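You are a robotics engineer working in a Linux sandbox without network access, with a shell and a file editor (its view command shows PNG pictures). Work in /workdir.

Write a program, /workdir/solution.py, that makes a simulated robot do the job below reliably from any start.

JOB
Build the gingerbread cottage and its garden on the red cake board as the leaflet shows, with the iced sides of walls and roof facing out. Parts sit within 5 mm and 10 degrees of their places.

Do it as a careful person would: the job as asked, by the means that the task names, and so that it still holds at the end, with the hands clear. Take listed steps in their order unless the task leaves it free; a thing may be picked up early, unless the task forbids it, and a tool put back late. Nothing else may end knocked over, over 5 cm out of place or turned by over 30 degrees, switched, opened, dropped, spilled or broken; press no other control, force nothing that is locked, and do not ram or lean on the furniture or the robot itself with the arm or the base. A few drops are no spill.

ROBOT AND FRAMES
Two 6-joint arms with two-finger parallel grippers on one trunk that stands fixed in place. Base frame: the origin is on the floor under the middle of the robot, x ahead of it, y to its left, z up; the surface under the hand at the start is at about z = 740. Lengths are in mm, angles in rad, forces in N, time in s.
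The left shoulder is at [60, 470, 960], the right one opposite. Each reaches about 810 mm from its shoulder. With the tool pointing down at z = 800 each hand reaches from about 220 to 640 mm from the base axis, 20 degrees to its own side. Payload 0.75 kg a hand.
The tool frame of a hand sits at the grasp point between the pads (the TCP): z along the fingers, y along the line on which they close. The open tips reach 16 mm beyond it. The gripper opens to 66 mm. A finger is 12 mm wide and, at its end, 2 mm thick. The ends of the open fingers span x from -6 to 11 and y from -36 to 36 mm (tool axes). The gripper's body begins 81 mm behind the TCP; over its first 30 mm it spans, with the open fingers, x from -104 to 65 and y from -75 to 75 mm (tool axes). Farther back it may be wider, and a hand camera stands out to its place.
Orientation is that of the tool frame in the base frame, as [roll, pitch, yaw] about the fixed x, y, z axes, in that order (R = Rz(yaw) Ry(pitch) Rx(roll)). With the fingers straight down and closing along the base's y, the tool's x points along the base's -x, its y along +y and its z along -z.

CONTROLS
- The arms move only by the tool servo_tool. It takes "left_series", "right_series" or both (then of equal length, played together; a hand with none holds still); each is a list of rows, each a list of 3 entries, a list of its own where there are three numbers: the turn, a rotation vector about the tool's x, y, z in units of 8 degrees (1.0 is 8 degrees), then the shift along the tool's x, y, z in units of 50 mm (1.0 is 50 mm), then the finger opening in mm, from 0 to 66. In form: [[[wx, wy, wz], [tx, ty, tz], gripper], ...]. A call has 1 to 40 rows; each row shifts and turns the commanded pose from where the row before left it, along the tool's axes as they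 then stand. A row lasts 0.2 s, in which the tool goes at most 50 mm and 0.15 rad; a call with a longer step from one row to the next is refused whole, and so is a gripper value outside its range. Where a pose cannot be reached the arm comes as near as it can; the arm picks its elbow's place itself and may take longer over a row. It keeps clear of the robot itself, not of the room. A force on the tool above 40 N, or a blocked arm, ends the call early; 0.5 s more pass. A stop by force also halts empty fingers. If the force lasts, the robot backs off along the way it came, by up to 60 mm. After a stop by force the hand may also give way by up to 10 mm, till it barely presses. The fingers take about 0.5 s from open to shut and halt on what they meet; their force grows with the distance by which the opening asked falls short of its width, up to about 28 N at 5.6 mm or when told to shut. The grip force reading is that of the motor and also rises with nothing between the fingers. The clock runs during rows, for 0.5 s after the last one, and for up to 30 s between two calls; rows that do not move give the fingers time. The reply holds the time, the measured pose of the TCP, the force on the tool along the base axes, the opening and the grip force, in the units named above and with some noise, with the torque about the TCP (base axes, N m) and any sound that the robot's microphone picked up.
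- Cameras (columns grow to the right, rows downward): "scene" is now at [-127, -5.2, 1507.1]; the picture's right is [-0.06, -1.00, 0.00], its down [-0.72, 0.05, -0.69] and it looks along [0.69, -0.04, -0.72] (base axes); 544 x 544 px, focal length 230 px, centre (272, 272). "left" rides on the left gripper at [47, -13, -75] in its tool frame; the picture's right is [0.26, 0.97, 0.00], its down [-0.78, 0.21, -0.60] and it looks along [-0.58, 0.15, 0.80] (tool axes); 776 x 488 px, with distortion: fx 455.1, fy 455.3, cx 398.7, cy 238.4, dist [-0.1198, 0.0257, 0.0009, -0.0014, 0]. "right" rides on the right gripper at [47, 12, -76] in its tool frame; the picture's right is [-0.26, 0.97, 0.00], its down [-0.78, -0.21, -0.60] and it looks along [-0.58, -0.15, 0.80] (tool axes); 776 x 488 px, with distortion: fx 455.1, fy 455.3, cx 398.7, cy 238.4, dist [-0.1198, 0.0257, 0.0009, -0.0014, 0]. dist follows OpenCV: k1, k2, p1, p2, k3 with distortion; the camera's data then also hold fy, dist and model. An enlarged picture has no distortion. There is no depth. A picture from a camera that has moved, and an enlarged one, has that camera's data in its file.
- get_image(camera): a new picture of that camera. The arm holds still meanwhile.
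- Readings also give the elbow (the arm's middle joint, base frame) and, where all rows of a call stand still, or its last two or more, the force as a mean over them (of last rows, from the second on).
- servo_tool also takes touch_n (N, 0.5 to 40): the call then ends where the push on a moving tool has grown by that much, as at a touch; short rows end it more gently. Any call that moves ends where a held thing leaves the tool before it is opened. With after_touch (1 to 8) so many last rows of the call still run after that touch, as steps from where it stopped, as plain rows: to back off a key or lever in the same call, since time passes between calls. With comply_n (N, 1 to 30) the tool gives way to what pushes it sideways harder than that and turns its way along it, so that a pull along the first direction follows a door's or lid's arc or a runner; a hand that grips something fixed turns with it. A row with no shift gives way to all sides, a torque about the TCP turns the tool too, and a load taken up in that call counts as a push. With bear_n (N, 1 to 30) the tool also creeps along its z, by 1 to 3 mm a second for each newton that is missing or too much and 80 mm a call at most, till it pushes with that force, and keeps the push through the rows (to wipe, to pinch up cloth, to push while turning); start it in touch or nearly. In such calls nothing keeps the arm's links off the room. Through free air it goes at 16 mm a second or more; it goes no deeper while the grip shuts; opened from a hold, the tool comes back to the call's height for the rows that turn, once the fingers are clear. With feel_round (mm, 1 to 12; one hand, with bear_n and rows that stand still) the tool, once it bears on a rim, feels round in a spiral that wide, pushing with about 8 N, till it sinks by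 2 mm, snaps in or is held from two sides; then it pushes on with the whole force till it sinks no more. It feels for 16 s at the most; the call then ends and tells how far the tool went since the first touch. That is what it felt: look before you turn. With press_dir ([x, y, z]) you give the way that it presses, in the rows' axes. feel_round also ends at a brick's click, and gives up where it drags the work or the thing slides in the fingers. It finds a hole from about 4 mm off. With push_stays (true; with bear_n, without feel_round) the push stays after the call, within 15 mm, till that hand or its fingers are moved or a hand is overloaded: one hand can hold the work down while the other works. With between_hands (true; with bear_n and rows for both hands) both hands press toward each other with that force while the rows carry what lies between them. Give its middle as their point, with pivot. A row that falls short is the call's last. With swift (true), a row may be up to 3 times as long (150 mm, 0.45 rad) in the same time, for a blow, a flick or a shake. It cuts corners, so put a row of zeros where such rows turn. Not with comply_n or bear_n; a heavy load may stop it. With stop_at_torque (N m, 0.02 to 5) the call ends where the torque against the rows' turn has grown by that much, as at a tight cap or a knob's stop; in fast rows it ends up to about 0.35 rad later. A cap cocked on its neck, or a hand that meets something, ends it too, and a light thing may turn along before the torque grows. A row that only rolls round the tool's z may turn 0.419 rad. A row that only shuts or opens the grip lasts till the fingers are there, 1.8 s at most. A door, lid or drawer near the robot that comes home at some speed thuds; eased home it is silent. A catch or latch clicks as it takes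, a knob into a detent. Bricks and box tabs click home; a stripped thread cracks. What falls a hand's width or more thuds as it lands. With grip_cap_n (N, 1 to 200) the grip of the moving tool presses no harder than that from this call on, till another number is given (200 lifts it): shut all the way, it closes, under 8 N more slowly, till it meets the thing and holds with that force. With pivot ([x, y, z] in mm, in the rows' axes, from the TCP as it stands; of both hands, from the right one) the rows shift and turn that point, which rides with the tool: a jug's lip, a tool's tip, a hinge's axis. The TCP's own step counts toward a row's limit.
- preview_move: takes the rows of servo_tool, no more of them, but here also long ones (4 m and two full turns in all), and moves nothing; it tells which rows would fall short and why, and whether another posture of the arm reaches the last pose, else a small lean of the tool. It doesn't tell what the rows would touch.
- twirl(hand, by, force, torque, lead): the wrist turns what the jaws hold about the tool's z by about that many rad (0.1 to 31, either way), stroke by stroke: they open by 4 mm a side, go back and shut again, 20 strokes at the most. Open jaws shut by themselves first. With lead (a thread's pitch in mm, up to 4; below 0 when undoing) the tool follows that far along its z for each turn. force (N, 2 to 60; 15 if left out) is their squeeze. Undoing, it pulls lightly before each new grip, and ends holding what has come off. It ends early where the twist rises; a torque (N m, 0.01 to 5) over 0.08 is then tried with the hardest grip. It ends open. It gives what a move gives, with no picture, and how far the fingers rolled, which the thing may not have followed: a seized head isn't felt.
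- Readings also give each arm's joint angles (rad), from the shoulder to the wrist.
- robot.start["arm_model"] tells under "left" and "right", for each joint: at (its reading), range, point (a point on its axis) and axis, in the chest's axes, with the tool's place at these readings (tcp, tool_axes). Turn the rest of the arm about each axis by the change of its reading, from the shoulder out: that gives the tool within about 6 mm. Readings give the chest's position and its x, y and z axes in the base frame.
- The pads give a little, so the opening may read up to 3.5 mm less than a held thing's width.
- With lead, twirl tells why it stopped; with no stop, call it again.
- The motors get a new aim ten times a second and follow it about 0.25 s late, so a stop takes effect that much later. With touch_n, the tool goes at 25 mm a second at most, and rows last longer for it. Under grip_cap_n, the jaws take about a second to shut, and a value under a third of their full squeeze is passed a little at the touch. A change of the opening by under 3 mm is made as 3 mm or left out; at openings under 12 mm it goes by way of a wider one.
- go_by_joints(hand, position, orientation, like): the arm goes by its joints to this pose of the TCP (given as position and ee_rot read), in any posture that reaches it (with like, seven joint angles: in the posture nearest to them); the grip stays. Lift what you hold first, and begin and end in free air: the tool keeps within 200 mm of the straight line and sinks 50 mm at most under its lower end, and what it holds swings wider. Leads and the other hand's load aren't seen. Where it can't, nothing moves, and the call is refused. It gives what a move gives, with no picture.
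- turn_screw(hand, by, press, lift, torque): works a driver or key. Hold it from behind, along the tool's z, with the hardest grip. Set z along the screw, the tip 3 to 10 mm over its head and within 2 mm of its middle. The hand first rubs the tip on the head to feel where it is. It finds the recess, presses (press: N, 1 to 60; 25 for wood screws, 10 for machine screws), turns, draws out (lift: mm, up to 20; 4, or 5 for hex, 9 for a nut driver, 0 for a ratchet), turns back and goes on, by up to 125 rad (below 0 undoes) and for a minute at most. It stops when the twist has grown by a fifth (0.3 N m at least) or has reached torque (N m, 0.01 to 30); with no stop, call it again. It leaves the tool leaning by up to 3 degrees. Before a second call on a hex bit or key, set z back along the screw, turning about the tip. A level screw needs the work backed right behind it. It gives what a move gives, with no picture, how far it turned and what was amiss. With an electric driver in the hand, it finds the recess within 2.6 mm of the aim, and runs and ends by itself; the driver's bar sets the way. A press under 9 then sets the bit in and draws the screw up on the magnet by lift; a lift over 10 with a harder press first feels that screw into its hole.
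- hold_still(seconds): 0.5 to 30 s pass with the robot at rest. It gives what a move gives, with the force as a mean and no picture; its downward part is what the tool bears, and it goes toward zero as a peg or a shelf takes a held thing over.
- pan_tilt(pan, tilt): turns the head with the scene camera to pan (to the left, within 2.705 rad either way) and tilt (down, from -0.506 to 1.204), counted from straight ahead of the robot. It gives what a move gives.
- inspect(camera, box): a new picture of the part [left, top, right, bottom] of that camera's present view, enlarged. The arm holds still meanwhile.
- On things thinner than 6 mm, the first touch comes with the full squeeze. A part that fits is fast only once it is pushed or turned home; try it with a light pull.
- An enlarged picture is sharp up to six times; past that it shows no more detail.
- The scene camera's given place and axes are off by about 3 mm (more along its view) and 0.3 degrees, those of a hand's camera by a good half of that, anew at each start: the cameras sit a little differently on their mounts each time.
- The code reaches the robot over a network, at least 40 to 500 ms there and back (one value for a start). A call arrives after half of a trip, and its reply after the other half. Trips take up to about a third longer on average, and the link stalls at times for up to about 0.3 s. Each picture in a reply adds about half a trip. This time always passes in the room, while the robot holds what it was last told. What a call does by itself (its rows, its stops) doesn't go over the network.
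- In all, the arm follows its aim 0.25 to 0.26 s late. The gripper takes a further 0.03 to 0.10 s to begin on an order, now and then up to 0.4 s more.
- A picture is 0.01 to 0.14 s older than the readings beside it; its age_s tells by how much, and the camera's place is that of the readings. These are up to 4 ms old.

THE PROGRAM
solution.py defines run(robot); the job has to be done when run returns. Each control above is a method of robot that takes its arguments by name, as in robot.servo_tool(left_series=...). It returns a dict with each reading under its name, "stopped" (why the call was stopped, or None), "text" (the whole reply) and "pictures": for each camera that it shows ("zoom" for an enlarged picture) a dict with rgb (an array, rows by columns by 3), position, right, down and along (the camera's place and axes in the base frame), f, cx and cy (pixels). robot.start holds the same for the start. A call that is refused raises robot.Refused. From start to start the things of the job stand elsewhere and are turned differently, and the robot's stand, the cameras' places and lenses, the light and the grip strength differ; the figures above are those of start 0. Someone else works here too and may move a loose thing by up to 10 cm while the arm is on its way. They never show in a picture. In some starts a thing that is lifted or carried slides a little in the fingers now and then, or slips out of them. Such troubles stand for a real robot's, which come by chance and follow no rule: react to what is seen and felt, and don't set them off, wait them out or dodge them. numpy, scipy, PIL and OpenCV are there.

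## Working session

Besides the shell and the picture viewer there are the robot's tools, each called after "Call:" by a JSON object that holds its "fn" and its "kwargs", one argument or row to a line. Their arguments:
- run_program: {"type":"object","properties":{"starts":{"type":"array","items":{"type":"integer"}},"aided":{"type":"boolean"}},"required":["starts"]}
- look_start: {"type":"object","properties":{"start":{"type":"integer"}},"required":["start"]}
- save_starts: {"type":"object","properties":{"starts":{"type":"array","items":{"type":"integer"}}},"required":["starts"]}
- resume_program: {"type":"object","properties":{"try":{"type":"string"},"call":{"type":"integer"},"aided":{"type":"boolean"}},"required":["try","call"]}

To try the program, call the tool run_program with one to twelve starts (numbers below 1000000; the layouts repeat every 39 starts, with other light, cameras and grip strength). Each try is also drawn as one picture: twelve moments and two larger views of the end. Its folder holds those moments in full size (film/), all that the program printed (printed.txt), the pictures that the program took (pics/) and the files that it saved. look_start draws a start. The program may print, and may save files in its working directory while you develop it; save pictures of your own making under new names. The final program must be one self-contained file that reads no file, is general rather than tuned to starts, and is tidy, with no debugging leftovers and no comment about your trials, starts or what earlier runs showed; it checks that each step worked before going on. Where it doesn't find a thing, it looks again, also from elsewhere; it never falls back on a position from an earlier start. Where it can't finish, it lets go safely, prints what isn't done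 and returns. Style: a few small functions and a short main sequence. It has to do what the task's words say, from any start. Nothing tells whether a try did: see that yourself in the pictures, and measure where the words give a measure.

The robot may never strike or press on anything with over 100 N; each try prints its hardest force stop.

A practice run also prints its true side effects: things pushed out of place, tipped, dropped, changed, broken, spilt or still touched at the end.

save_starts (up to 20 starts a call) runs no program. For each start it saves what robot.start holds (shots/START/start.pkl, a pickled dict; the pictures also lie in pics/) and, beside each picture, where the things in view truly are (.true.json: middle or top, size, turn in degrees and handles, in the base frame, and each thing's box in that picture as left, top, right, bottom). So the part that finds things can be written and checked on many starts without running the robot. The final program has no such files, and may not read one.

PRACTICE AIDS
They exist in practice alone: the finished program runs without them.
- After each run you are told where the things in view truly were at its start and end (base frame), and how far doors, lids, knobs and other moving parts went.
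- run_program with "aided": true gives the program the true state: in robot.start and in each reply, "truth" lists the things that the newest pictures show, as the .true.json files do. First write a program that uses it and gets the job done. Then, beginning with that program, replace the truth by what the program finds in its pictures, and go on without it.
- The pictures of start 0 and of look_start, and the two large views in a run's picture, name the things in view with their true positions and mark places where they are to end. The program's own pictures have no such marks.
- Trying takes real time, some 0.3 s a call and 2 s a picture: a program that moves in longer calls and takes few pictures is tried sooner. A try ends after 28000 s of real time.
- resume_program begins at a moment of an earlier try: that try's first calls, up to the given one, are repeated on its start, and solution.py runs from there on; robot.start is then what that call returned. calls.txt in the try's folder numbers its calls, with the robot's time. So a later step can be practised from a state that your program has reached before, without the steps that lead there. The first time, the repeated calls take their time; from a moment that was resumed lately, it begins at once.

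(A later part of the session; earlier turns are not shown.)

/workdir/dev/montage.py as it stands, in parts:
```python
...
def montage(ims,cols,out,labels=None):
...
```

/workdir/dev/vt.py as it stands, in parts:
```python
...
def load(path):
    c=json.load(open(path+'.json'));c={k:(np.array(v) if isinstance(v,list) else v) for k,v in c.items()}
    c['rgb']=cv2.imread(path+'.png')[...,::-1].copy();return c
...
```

View /workdir/runs/027_start224907/film.png

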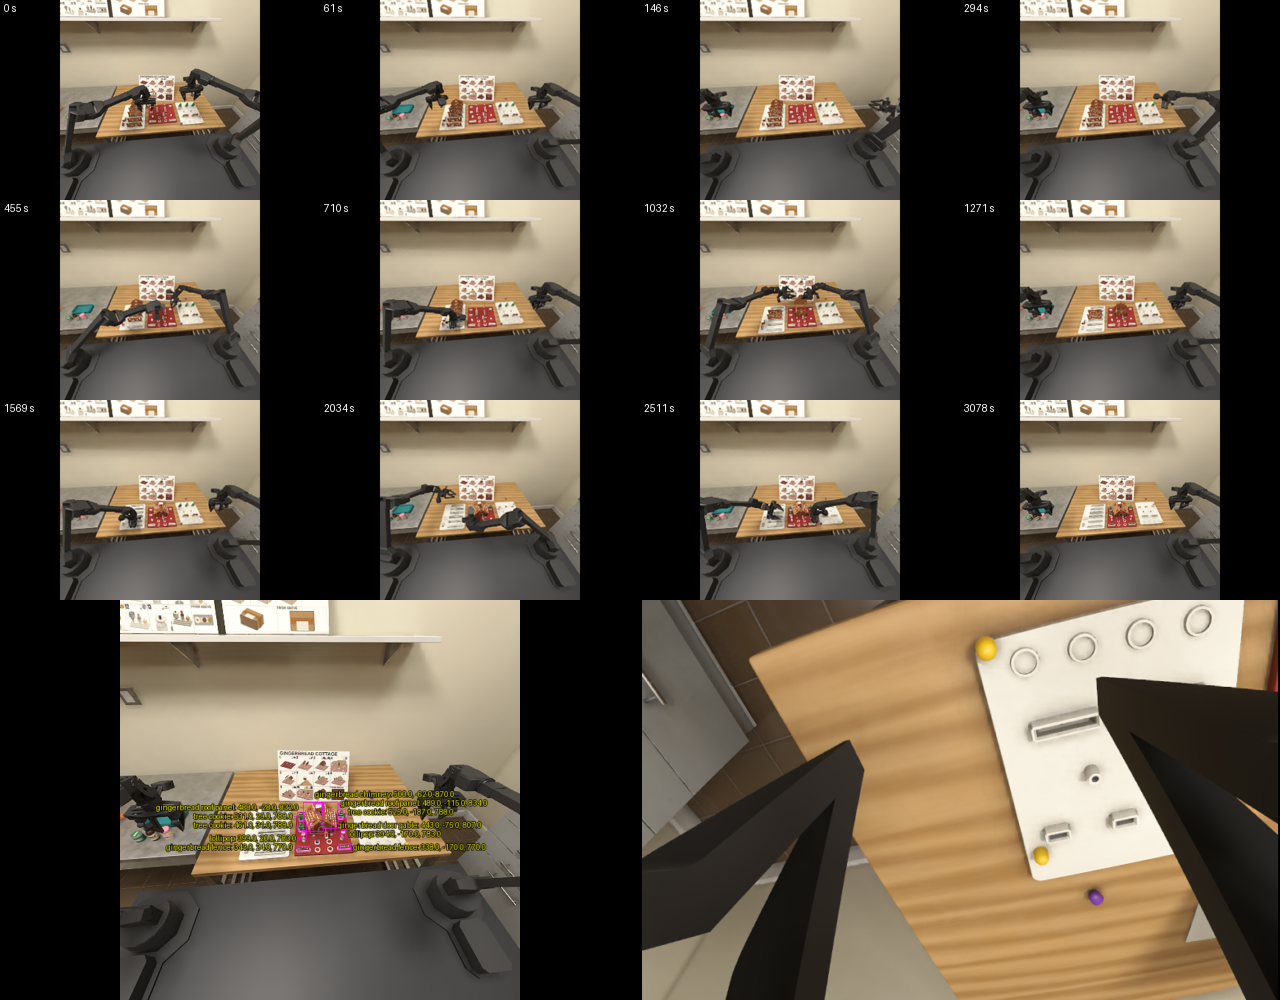

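View /workdir/tmp/b.png

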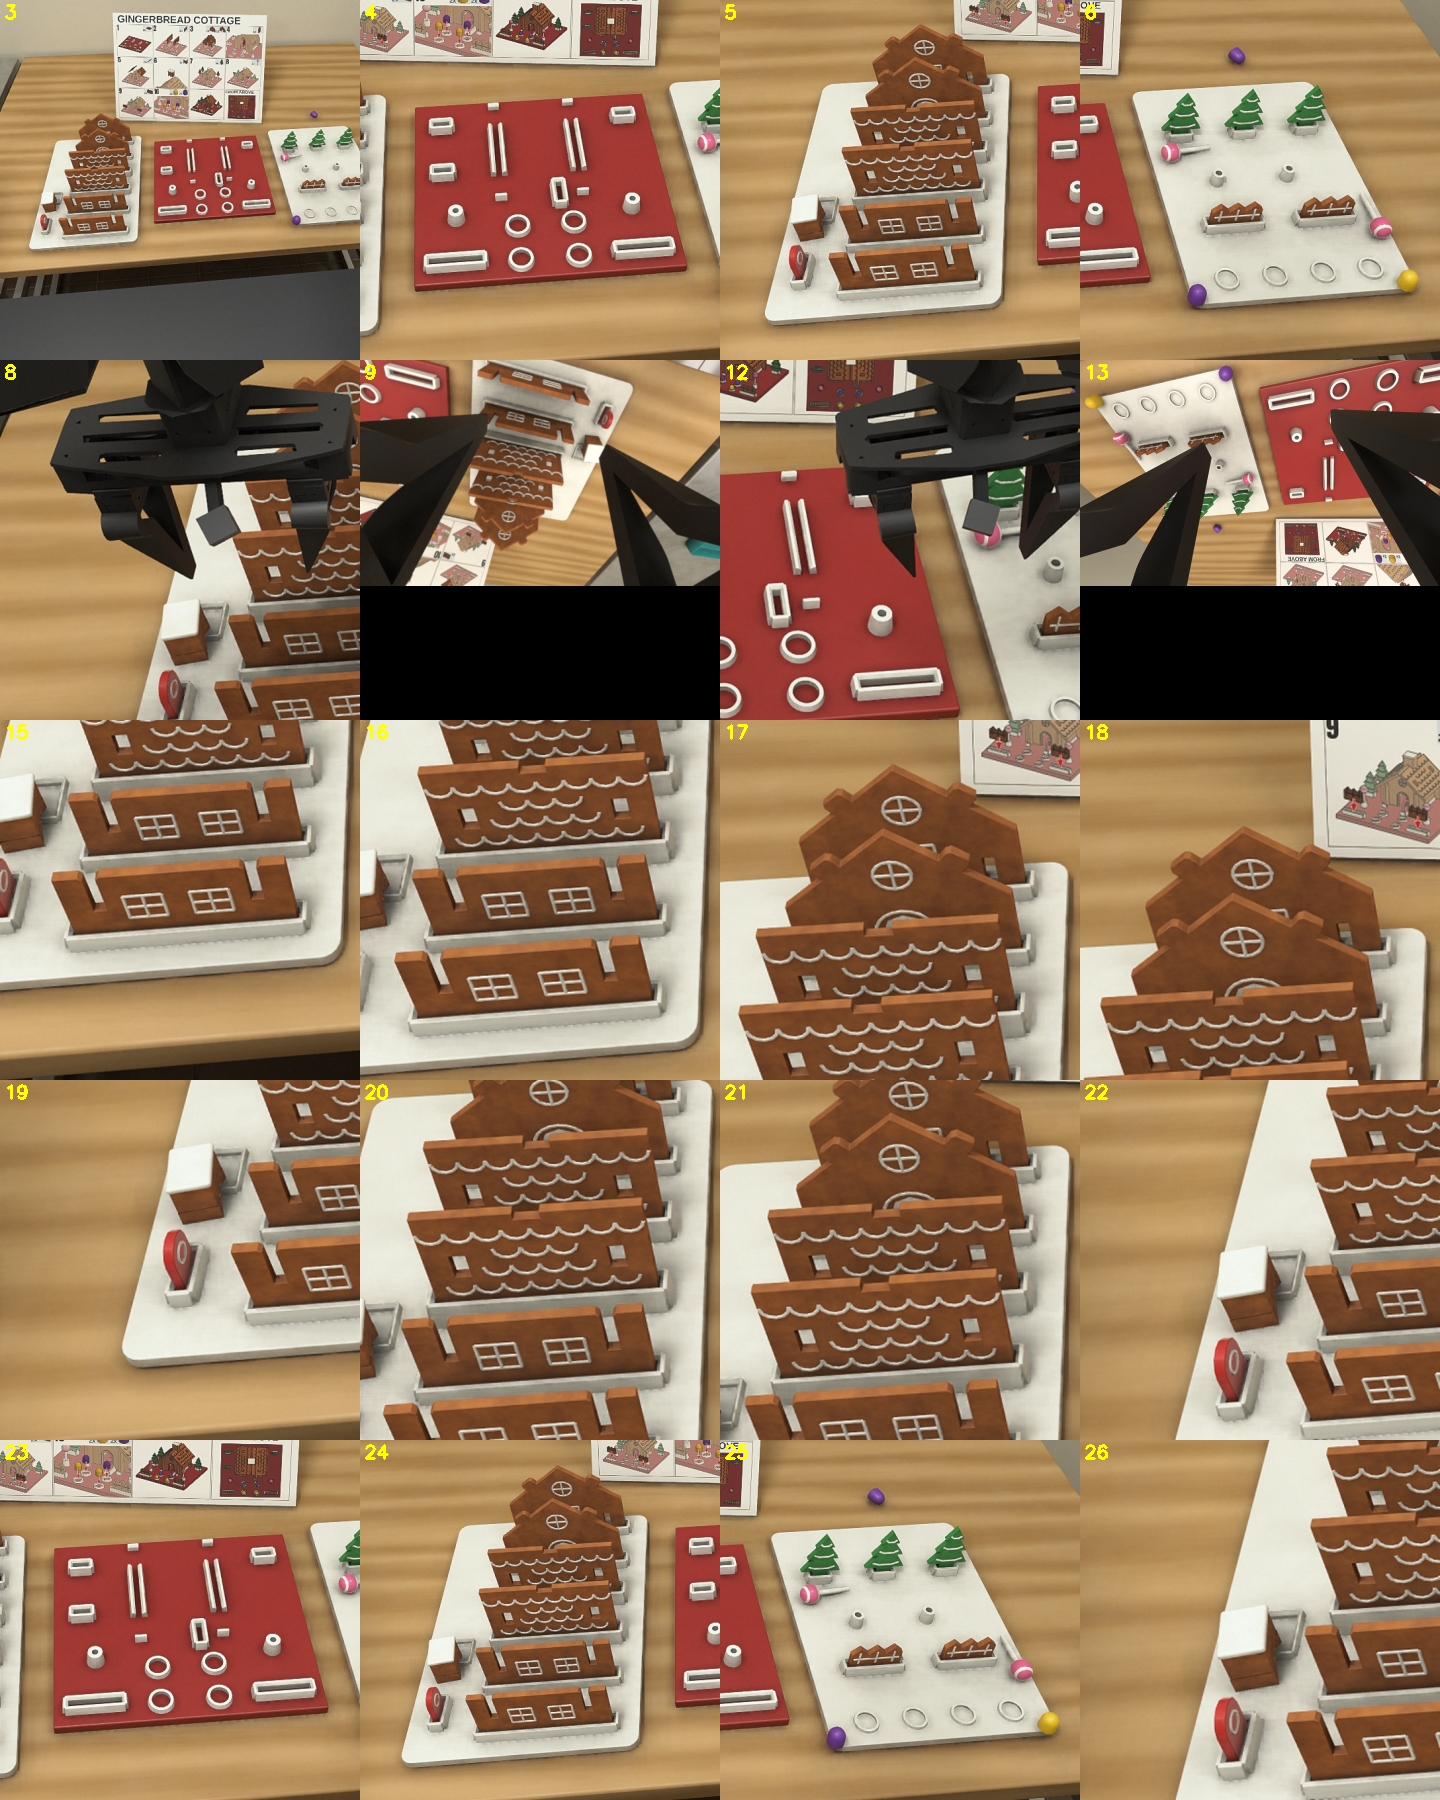

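```bash
cd /workdir && cat src/f_bench.py
```

```text
# ---------------------------------------------------------------- the table and what is on it

SIGHT = 105


def plates(table):
    """The cake board, the rack and the tray, each with the rings or the holder by which it can be drawn."""
    board, rack, tray = board_shape(), rack_shape(), tray_shape()
    return [Part(name, shape, grasps, Site(table, np.eye(4), 0), leeway=2 * ON_TABLE) for name, shape, grasps in (
        ('board', board, handles([RING_PLACES[2] @ shift(y=-30)], 42)),
        ('rack', rack, handles(RACK_SLOTS[:2], 18)),
        ('tray', tray, handles([TRAY_RINGS[1] @ shift(y=25)], 33)))]


def batch(name, shape, grasping, sites, holders=(), edges=(), spares=(), **more):
    """Parts of one kind, one for each site. Those without a holder to start in have to be found."""
    grasps = grasping(shape, *edges)
    parts = [Part(name, shape, grasps, site, [*spares, *holders], **more) for site in sites]
    for part, holder in zip(parts, holders):
        part.parent, part.local = holder.parent, holder.local
    return parts


def sites(plate, places, stroke=0, **more):
    return [Site(plate, place, stroke, **more) for place in places]


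def cottage(board, rack):
    """The parts of the cottage, in the leaflet's order."""
    sides, ends = HOUSE @ turn(Z, [180, 0]), HOUSE @ turn(Z, [-90, 90]) @ shift(y=-45)
    slopes = sides @ shift(z=PEAK) @ turn(X, SLOPE - 90) @ shift(y=-3, z=-91.7)
    slots = [Site(rack, place, depth) for place, depth in zip(RACK_SLOTS, RACK_DEPTHS)]
    walls = batch('side wall', wall_shape(), cookie_grasps, sites(board, sides @ shift(y=-45), 9), slots[:2],
                  edges=(56.8, (42, 50, 58), 16.3, 3.5))
    front, back = sites(board, ends, 66, bearers=walls)
    edges = (56.8, (10, 17, 24), 16.3, 3.5)
    gables = (batch('door gable', gable_shape(True), cookie_grasps, [front], slots[4:5], edges, slots[:2])
              + batch('window gable', gable_shape(False), cookie_grasps, [back], slots[5:], edges, slots[:2]))
    door = batch('door', door_shape(), cookie_grasps, sites(board, [DOOR_PLACE], 11.5), sites(rack, [RACK_DOOR], 12.8),
                 edges=(0, (10, 22), 24, 14), spares=sites(board, FENCE_PLACES, 11.5), alike=2)
    roofs = batch('roof panel', roof_shape(), cookie_grasps, sites(board, slopes, 10, way_out=-Y, bearers=gables),
                  slots[2:4], edges=(57.3, [47.7], 15.5, 4.5))
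    ridge = sites(board, [HOUSE @ shift(z=PEAK - 4.8) @ ACROSS], 12, bearers=roofs)
    chimney = batch('chimney', chimney_shape(), chimney_grasps, ridge, sites(rack, [RACK_CHIMNEY], 6), alike=2)
    return walls + gables + door + roofs + chimney


def garden(board, tray):
    """The parts of the garden, in the leaflet's order."""
    slots, beds = sites(board, FENCE_PLACES, 11.5), sites(board, RING_PLACES, 5.5, play=0.8)
    rings, headings = sites(tray, TRAY_RINGS, 4.2, play=0.8), turn(Z, np.arange(0, 360, 30))
    lollipop_rests = headings @ shift(20, 0, 10.7) @ turn(Y, 81) @ shift(z=-52.5)
    gumdrop_rests = [shift(), *headings @ shift(z=8.6) @ turn(Y, 92) @ shift(z=-10)]
    return (batch('tree', tree_shape(), cookie_grasps, sites(board, TREE_PLACES, 12),
                  sites(tray, TRAY_TREES[::-1], 12.5), edges=(0, [8], 18, 14), spares=slots, alike=2)
            + batch('lollipop', lollipop_shape(), lollipop_grasps, sites(board, LOLLIPOP_PLACES, 16.3, play=0.7),
                    rests=lollipop_rests, alike=18)
            + batch('fence', fence_shape(), cookie_grasps, slots, sites(tray, TRAY_FENCES[::-1], 12.5),
                    edges=(0, (10, 20), 54, 11), spares=slots, alike=2)
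            + batch('purple gumdrop', gumdrop_shape(PURPLE), gumdrop_grasps, beds[:2], spares=rings,
                    rests=gumdrop_rests, alike=18)
            + batch('yellow gumdrop', gumdrop_shape(YELLOW), gumdrop_grasps, beds[2:], spares=rings,
                    rests=gumdrop_rests, alike=18))


class Bench:
    """The robot and its model of the table."""

    def __init__(self, robot):
        self.troubles = Setback, robot.Refused
        self.hands = left, right = Hand(robot, 'left'), Hand(robot, 'right')
        left.other, right.other = right, left
        self.eye = Camera(robot, 'scene', None, camera_pose(robot.start['pictures']['scene']))
        self.table = Body('table')
        self.board, self.rack, self.tray = self.plates = plates(self.table)
        self.fixtures = [Body('trunk', Shape(box(60, 180, -600, 600, 825, 835, DARK), 12), sharp=False),
                         Body('leaflet', leaflet_shape(), sharp=False)]
        self.parts = cottage(self.board, self.rack) + garden(self.board, self.tray)

    def bodies(self, *left_out):
        """All that has been found, but for these bodies."""
        arms = [piece for hand in self.hands if hand not in left_out for piece in hand.pieces()]
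        things = [thing for thing in self.plates + self.parts if thing.parent and self.holder(thing) not in left_out]
        return arms + [thing for thing in things if thing not in left_out] + self.fixtures

    def holder(self, part):
        return next((hand for hand in self.hands if hand.load is part), None)

    def is_free(self, site):
        resting = [part for part in self.parts if part.parent and not self.holder(part)]
        return all(norm((part.centre - site.pose[:3, 3])[:2]) > 25 for part in resting)

    def stopovers(self, part):
        """Sites on the barest spot of the tray, one for each pose in which a part can rest, and its free holders."""
        spots = level(list(itertools.product(range(-110, 111, 10), range(-90, 91, 10))), 0)
        points = np.concatenate([body.points for body in self.bodies(part, *self.hands)])
        rooms, _ = cKDTree(points[points[:, 2] > TABLE + PLATE + 6, :2]).query(apply(self.tray.pose, spots)[:, :2])
        spot = spots[rooms.clip(max=part.shape.radius + 25).argmax()]
        return [*(Site(self.tray, shift(*spot) @ rest, 0, rest[2, :3], play=4) for rest in part.rests),
                *filter(self.is_free, part.holders)]

    def plan(self, part, site, least=2.5):
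        """The best way to get a part to a site, or else to a stopover on the way there."""
        hand, obstacles = self.holder(part), Obstacles(self.bodies(part, *self.hands))
        planner = Planner(part, self.hands, obstacles, self.board.centre * (1, 0.5, 1) + (-65, 0, 50), least)
        start = hand or planner.starts(part.pose, way_out(part))
        leg = partial(planner.from_hold if hand else planner.from_rest, start)
        plan, end, stops = leg(site), site, self.stopovers(part)
        total = plan.cost
        for stop in stops:
            if total > DETOUR + (1 if part.is_round else 4) and (first := leg(stop)).cost < total:
                cost = first.cost + planner.onward(stop, site, stops)
                if cost < total:
                    plan, end, total = first, stop, cost
        if np.isfinite(total):
            return plan, end
        if least < 0:
            raise Setback(f'no way to bring the {part.name} to its place')
        return self.plan(part, site, least - 1)

    def handle(self, plate, goal):
        """The best hold by which to slide a plate to a goal."""
        obstacles, grasps = Obstacles(self.bodies(plate, *self.hands)), plate.grasps
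        costs = [access(hand, plate.pose[None], grasps, LIFT * Z, obstacles, 2.5)[0] + hand.strain(goal @ grasps.tools)
                 for hand in self.hands]
        plan = cheapest(map(grasps.plan, self.hands, costs))
        if not np.isfinite(plan.cost):
            raise Setback(f'no hold on the {plate.name}')
        return plan.hold

    def travel(self, hand, tool, attempts=3):
        goal = hand.angles_for(tool)
        try:
            if abs(goal - hand.angles).max() > 0.06:
                hand.follow(route(hand, goal, Obstacles(self.bodies(hand))), pace=38)
        except Shortfall:
            if attempts == 1:
                raise
            self.travel(hand, tool, attempts - 1)

    def park(self, *hands):
        for hand in hands:
            self.travel(hand, frame(-Z, -X, SHOULDER[hand.side] + (240, 0, 50)))

    def find_plate(self, plate):
        view = self.eye.snap(plate.centre, 200)
        if careful_fit([view], self.bodies(), {plate: 10 * ON_TABLE}, plate).support(plate) < LIKELY:
            raise Setback(f'the {plate.name} is not to be seen')
        return view

    def survey(self):
        """Finds the board by its colour and the two plates beside it, and lines up the head's camera."""
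        self.park(*self.hands)
        view = self.eye.snap((480, 0, TABLE), 450)
        spots = view.spots(patches(colour_map(view, self.fixtures[:1], RED))[0], view.depths(self.fixtures[:1]) - 14)
        middle = np.append((spots.min(0) + spots.max(0))[:2] / 2, TABLE + PLATE)
        for plate, side in zip(self.plates, (0, 1, -1)):
            plate.put(shift(*middle + side * 287 * Y - abs(side) * 10 * X), self.table)
        self.fixtures[1].local = shift(*middle)
        views = [self.find_plate(plate) for plate in self.plates]
        free = {self.eye: (3, 3, 5, 0.3, 0.3, 0.3)} | dict.fromkeys(self.plates, 3 * ON_TABLE)
        Fit(views, self.bodies(), free, rough=())
        for plate in self.plates:
            plate.site.local = plate.local

    def calibrate(self, hand):
        """Finds an arm's bias and how its camera sits."""
        self.travel(hand, frame(-Z, -X, SHOULDER[hand.side] * (0, 0.4, 1) + (self.board.centre[0] - 150) * X))
        views = [self.eye.snap(hand.fingers[0].centre, SIGHT), hand.camera.snap(hand.pose[:3, 3], SIGHT)]
        for doubt in (3, 1):
            free = {hand: doubt * BIAS_SIGMA, hand.camera: (1.5, 1.5, 1.5, 0.05, 0.05, 0.05)}
            careful_fit(views, self.bodies(), free, hand.fingers[0])
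        self.park(hand)

    def snaps(self, body, hands):
        radius = max(body.shape.radius, SIGHT)
        return [camera.snap(body.centre, radius) for camera in [self.eye] + [hand.camera for hand in hands]]

    def look(self, part, hands, leeway=None):
        """Fits the hands, the part and what lies round it to new pictures. Tells the part's support."""
        holder, free = self.holder(part), {hand: hand.doubt * BIAS_SIGMA for hand in hands}
        if holder:
            free[holder.pinch] = holder.looseness()
        else:
            free[part] = part.leeway if leeway is None else leeway
        near = {body: np.repeat([0.4, 0.6], 3) for body in part.site.bearers if norm(body.centre - part.centre) < 150}
        near |= {plate: 0.5 * ON_TABLE for plate in self.plates if 0 < norm(plate.centre - part.centre) < 190}
        fit = careful_fit(self.snaps(part, hands), self.bodies(), free, part, near)
        for hand in hands:
            hand.doubt = 0.3
        return fit.support(part)

    def viewpoint(self, hand, part, clear_of=()):
        """The pose of a free hand in which its camera adds most to what the head sees of a part."""
        centre, obstacles = part.centre, Obstacles([*self.bodies(hand), *clear_of])
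        ways = RANDOM.normal(size=(6000, 3))
        ways[:, 2] = abs(ways[:, 2]) + 0.4
        eyes = centre + unit(ways) * RANDOM.uniform(240, 420, (6000, 1))
        tools = frame(centre - eyes, RANDOM.normal(size=eyes.shape), eyes) @ inv(hand.camera.local)
        strains = hand.strain(tools)
        tools = tools[np.argsort(strains + RANDOM.random(6000))[:min(np.isfinite(strains).sum(), 80)]]
        points, margins = hand.hull(tools, np.full(len(tools), WIDE_OPEN))
        tools = tools[obstacles.room(points[:, ::4], margins[::4], 45) >= 45][:20]
        free, blurs = {part: np.full(6, 3.0), hand: BIAS_SIGMA}, []
        for tool in tools:
            hand.show(joints_for(hand.side, tool), WIDE_OPEN)
            views = [camera.foresee(centre, SIGHT) for camera in (self.eye, hand.camera)]
            rates = np.concatenate([Outline(view, self.bodies(), 4).rates(free) for view in views])
            blurs.append(np.diag(inv(rates.T @ rates + np.eye(12)))[:6].sum())
        hand.show(hand.angles, hand.opening)
        return tools[np.argmin(blurs)] if blurs else None

    def watch(self, part, foreseen=None):
        """Brings a free hand's camera to bear on a part, as it will be with its holder in the foreseen pose.

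        Gives the hands that see it.
        """
        holder, clear_of = self.holder(part), []
        hand = holder.other if holder else min(self.hands, key=lambda hand: norm(SHOULDER[hand.side] - part.centre))
        if foreseen is not None:
            clear_of = [Body(piece.name, piece.shape, None, piece.pose) for piece in holder.pieces()]
            holder.show(holder.angles_for(foreseen), holder.opening)
        tool = self.viewpoint(hand, part, clear_of)
        hand.other.show(hand.other.angles, hand.other.opening)
        if tool is not None:
            if not holder:
                self.park(hand.other)
            hand.grip(WIDE_OPEN)
            self.travel(hand, tool)
        return [hand] * (tool is not None) + [holder] * bool(holder)

    def views_of_table(self):
        """Pictures of the whole table, from the head first and then from the hands."""
        self.park(*self.hands)
        yield self.eye.snap(self.board.site.pose[:3, 3], 450)
        for plate in self.plates[::-1]:
            for hand in self.watch(plate):
                self.look(plate, [hand])
                yield hand.camera.snap(plate.centre, 300)

    def sightings(self, part, view):
        """Spots on the table where a view shows a part's colour that the model doesn't account for."""
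        depths = view.depths(self.bodies(part)) - 0.6 * part.shape.radius
        image, middle = colour_map(view, self.bodies(part), part.shape.colour), self.board.site.pose[:3, 3] - 45 * X
        found = [view.spots(patch, depths).mean(0) for patch in patches(image)]
        return [spot for spot in found if (abs(spot - middle) < (235, 550, 130)).all()][:3]

    def lies_on(self, plate, points, margin=-3):
        return (abs(apply(inv(plate.pose), points)[..., :2]) < plate.shape.edges.max((0, 1))[:2] + margin).all(-1)

    def clearance(self, part):
        """How far a part is over what lies under it; below zero where it would sink in."""
        floor = TABLE + PLATE * np.any([self.lies_on(plate, part.points) for plate in self.plates], 0)
        return (part.points[:, 2] - floor).min()

    def steadiness(self, part):
        """Favours resting poses that lie low."""
        height = apply(part.pose, part.shape.heart)[2] - TABLE - min(self.clearance(part), 0)
        return np.exp(-height / 16)

    def recognise(self, part, views, spot, former):
        """Gives a part the pose near a spot that suits the views best, and tells its support."""
        heart, pivot = shift(*part.shape.heart), Body('pivot')
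        silhouette = Silhouette(views, self.bodies(part), part.shape)
        found, starts, fits = silhouette.guesses(spot), [former @ heart], []
        for guess in [frame(Z, found[0, :3, 0], found[0, :3, 3]), *found]:
            distances, degrees = gap(guess @ part.turns[:, None], np.array(starts))
            if len(starts) < 30 and ((distances > 8) | (degrees > 22)).all():
                starts.append(guess)
        part.parent, part.local = pivot, inv(heart)
        hands = {view.camera.parent: 0.3 * BIAS_SIGMA for view in views[1:]}
        before = snapshot(hands)
        for pivot.local in starts:
            restore(before)
            fit = Fit(views, self.bodies(), {pivot: (2, 2, 2, 6, 6, 6)}, hands, rough=(8, 4)[part.is_round:])
            merit = max(fit.evidence(part), 0.1) * silhouette.cover(pivot.local[None], 0.7)[0] * self.steadiness(part)
            fits.append((merit * (1 if fits else 1.2), fit))
        best = max(fits, key=lambda pair: pair[0])[1]
        restore(best.state)
        return best.support(part)

    def close_views(self, part):
        """Pictures of a part from two sides, with the hands fitted to them."""
        hands = self.watch(part)
        views = self.snaps(part, hands)
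        careful_fit(views, self.bodies(part), {hand: hand.doubt * BIAS_SIGMA for hand in hands}, self.board)
        return views

    def identify(self, part, spot):
        """Looks closely at a spot, and tells whether the part lies there."""
        where, parent = part.pose, part.parent
        if norm(part.centre - spot) > 30:
            part.put(shift(*spot - part.shape.middle), self.table)
        try:
            if self.recognise(part, self.close_views(part), spot, where) < LIKELY:
                return False
            bases = [plate for plate in self.plates if self.lies_on(plate, apply(part.pose, part.shape.heart))]
            fall = self.clearance(part) if abs(self.clearance(part)) < 3.5 else 0
            where, parent = shift(z=-fall) @ part.pose, (bases + [self.table])[0]
            return True
        finally:
            part.put(where, parent)

    def find_in_hand(self, part):
        """Looks closely at a held part for how it has slid and swivelled. A stubby one has no lever to swivel far."""
        pinch, sigmas, views = part.parent, 2.5 * self.holder(part).looseness(), self.close_views(part)
        hands = {view.camera.parent: 0.3 * BIAS_SIGMA for view in views[1:]}
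        before, fits, most = snapshot([pinch, *hands]), [], 180 if part.shape.radius > 20 else 30
        for degrees in sorted(range(-most, most + 1, 15), key=abs):
            restore(before)
            pinch.local = pinch.local @ turn(Y, degrees)
            fits.append(Fit(views, self.bodies(), {pinch: sigmas}, hands))
        best = max(fits, key=lambda fit: fit.support(part) + 0.06 * (fit is fits[0]))
        restore(best.state if best.support(part) > DOUBTFUL else before)
        return best.support(part) > DOUBTFUL

    def confirms(self, part):
        """Whether a new look bears out where a part is. The farther that moves it, the clearer it has to be."""
        holder, points = self.holder(part), part.points
        before = snapshot([holder, holder.pinch] if holder else [part])
        support = self.look(part, [holder] if holder else [])
        if support > min(LIKELY + 0.15 * part.is_round + (0 if holder else part.strayed(points) / 40), 0.7):
            return True
        restore(before)

    def find_at_rest(self, part, closely):
        """Looks for a part where it was thought to be, and then anywhere on the table."""
        if part.parent:
            self.park(*self.hands)
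            for plate in self.plates:
                self.find_plate(plate)
            if not closely and self.confirms(part) or self.identify(part, part.centre):
                return True
        part.parent = None
        return any(self.identify(part, spot) for view in self.views_of_table() for spot in self.sightings(part, view))

    def find(self, part, closely=False):
        """Makes sure of where a part is, by a glance if that will do."""
        if part.parent and not closely and self.confirms(part):
            return
        if not (self.find_in_hand(part) if self.holder(part) else self.find_at_rest(part, closely)):
            raise Setback(f'the {part.name} is not to be found')
```

```bash
cd /workdir && cat > dev/housepics.py <<'E'
# housepics.py RUNDIR n0 n1 x y z half [step]: crops round a point from all head pictures in those calls
import sys,glob,json;sys.path.insert(0,'/workdir/dev')
from rec import *
d='/workdir/runs/'+sys.argv[1];P=np.array(sys.argv[4:7],float);half=float(sys.argv[7]);step=int(sys.argv[8]) if len(sys.argv)>8 else 1
anycam=len(sys.argv)>9
C=[int(l.split()[0]) for l in open(d+'/calls.txt') if 'inspect' in l]
fs=sorted(glob.glob(d+'/pics/*_zoom.png'),key=lambda f:int(f.split('/')[-1].split('_')[0]))
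ims=[];labs=[]
for c,f in zip(C,fs):
    if int(sys.argv[2])<=c<=int(sys.argv[3]):
        j=json.load(open(f[:-4]+'.json'))
        if j['position'][2]<1400 and not anycam: continue
        v=P-j['position'];z=v@j['along'];u=j['cx']+j['f']*(v@j['right'])/z;w=j['cy']+j['f']*(v@j['down'])/z
        im=cv2.imread(f)
        if z<0 or not(20<u<im.shape[1]-20 and 20<w<im.shape[0]-20): continue
        r=half*j['f']/z;s=120/r
        ims.append(cv2.warpAffine(im,np.array([[s,0,120-s*u],[0,s,120-s*w]]),(240,240)));labs.append(str(c))
print(len(ims))
montage(ims[::step][:42],6,'/workdir/tmp/b.png',labs[::step][:42])
E
python dev/housepics.py 027_start224907 760 1731 488 -60 850 95 2
python - <<'E'
import json,numpy as np,glob
f=sorted(glob.glob('/workdir/runs/027_start224907/pics/*_zoom.json'),key=lambda f:int(f.split('/')[-1].split('_')[0]))[3]
j=json.load(open(f));u,v=(1237-1080)*544/360,56*544/360
r=np.array(j['along'])+np.array(j['right'])*(u-j['cx'])/j['f']+np.array(j['down'])*(v-j['cy'])/j['f']
print(j['position']+r*(749-j['position'][2])/r[2])
E
grep -n "def colour_map" -A22 src/c_vision.py; grep -n "def patches" -A12 src/c_vision.py; grep -n "def leaflet_shape" -A8 src/b_shapes.py; ls shots | wc -l; ls runs | grep -E "start(33|72|111|150)$"
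```

```text
60
[ 678.67103795 -400.4273336   749.        ]
355:def colour_map(view, bodies, colour):
356-    """For each pixel, from -1 to 1, how much better this colour explains it than the model or another colour does."""
357-    keys, colours, _ = view.render(bodies, 1)
358-    real, light = tones(view.rgb), view.rgb.mean(2, np.float32, keepdims=True)
359-
360-    def misfit(paint):
361-        paint = np.float32(paint)
362-        return (real - tones(paint * light / paint.mean(-1, keepdims=True)))[..., 1:]
363-
364-    rivals = {WHITE, WOOD, PINK, PURPLE, YELLOW, RED} - {colour, RED if colour == CHERRY else colour}
365-    drawn, own, *others = [misfit(paint) for paint in (colours[keys & 0xFFFF], colour, *rivals)]
366-    own, *others = norm(np.array([own, drawn, *others]) - np.median(drawn, (0, 1)), axis=3)
367-    return ((np.min(others, 0) - own) / 0.06).clip(-1, 1)
368-
369-
370-def patches(image):
371-    """The pixels of each patch in a colour map, the largest patch first."""
372-    mask = cv2.morphologyEx(np.uint8(image > 0.3), cv2.MORPH_OPEN, np.ones((3, 3)))
373-    count, labels = cv2.connectedComponents(cv2.dilate(mask, np.ones((3, 3))))
374-    return sorted((np.argwhere(labels == k)[:, ::-1] for k in range(1, count)), key=len, reverse=True)
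375-
376-
377-class Silhouette:
370:def patches(image):
371-    """The pixels of each patch in a colour map, the largest patch first."""
372-    mask = cv2.morphologyEx(np.uint8(image > 0.3), cv2.MORPH_OPEN, np.ones((3, 3)))
373-    count, labels = cv2.connectedComponents(cv2.dilate(mask, np.ones((3, 3))))
374-    return sorted((np.argwhere(labels == k)[:, ::-1] for k in range(1, count)), key=len, reverse=True)
375-
376-
377-class Silhouette:
378-    """Rates poses of a shape's heart by how much of its main colour and of white it covers in the views."""
379-
380-    def __init__(self, views, bodies, shape):
381-        points, face = shape.skin
382-        self.views, self.points, self.normals = views, points - shape.heart, shape.normals[face]
276:def leaflet_shape():
277-    return Shape(moved(shift(190, 0, -PLATE) @ turn(Y, 20), box(0, 4, -215, 215, 0, 297, WHITE)), grain=8)
278-
279-
280-def finger_shapes(sign):
281-    """The wedge and the root of the finger on the tool's +y or -y side, with its pad at y = 0."""
282-    wedge = loft([level(rectangle(-20.5, 17.7, 5.3, 22.9), -32.2), level(rectangle(-1.9, 7.9, -0.1, 1.7), 16)], DARK)
283-    outline = mirrored([(18, -70), (28, -53), (27.5, -46.3), (24.7, -42), (17, -32.2)])
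284-    root = moved(UPRIGHT, prism(outline, -26, -6.8, DARK))
39
022_start72
```

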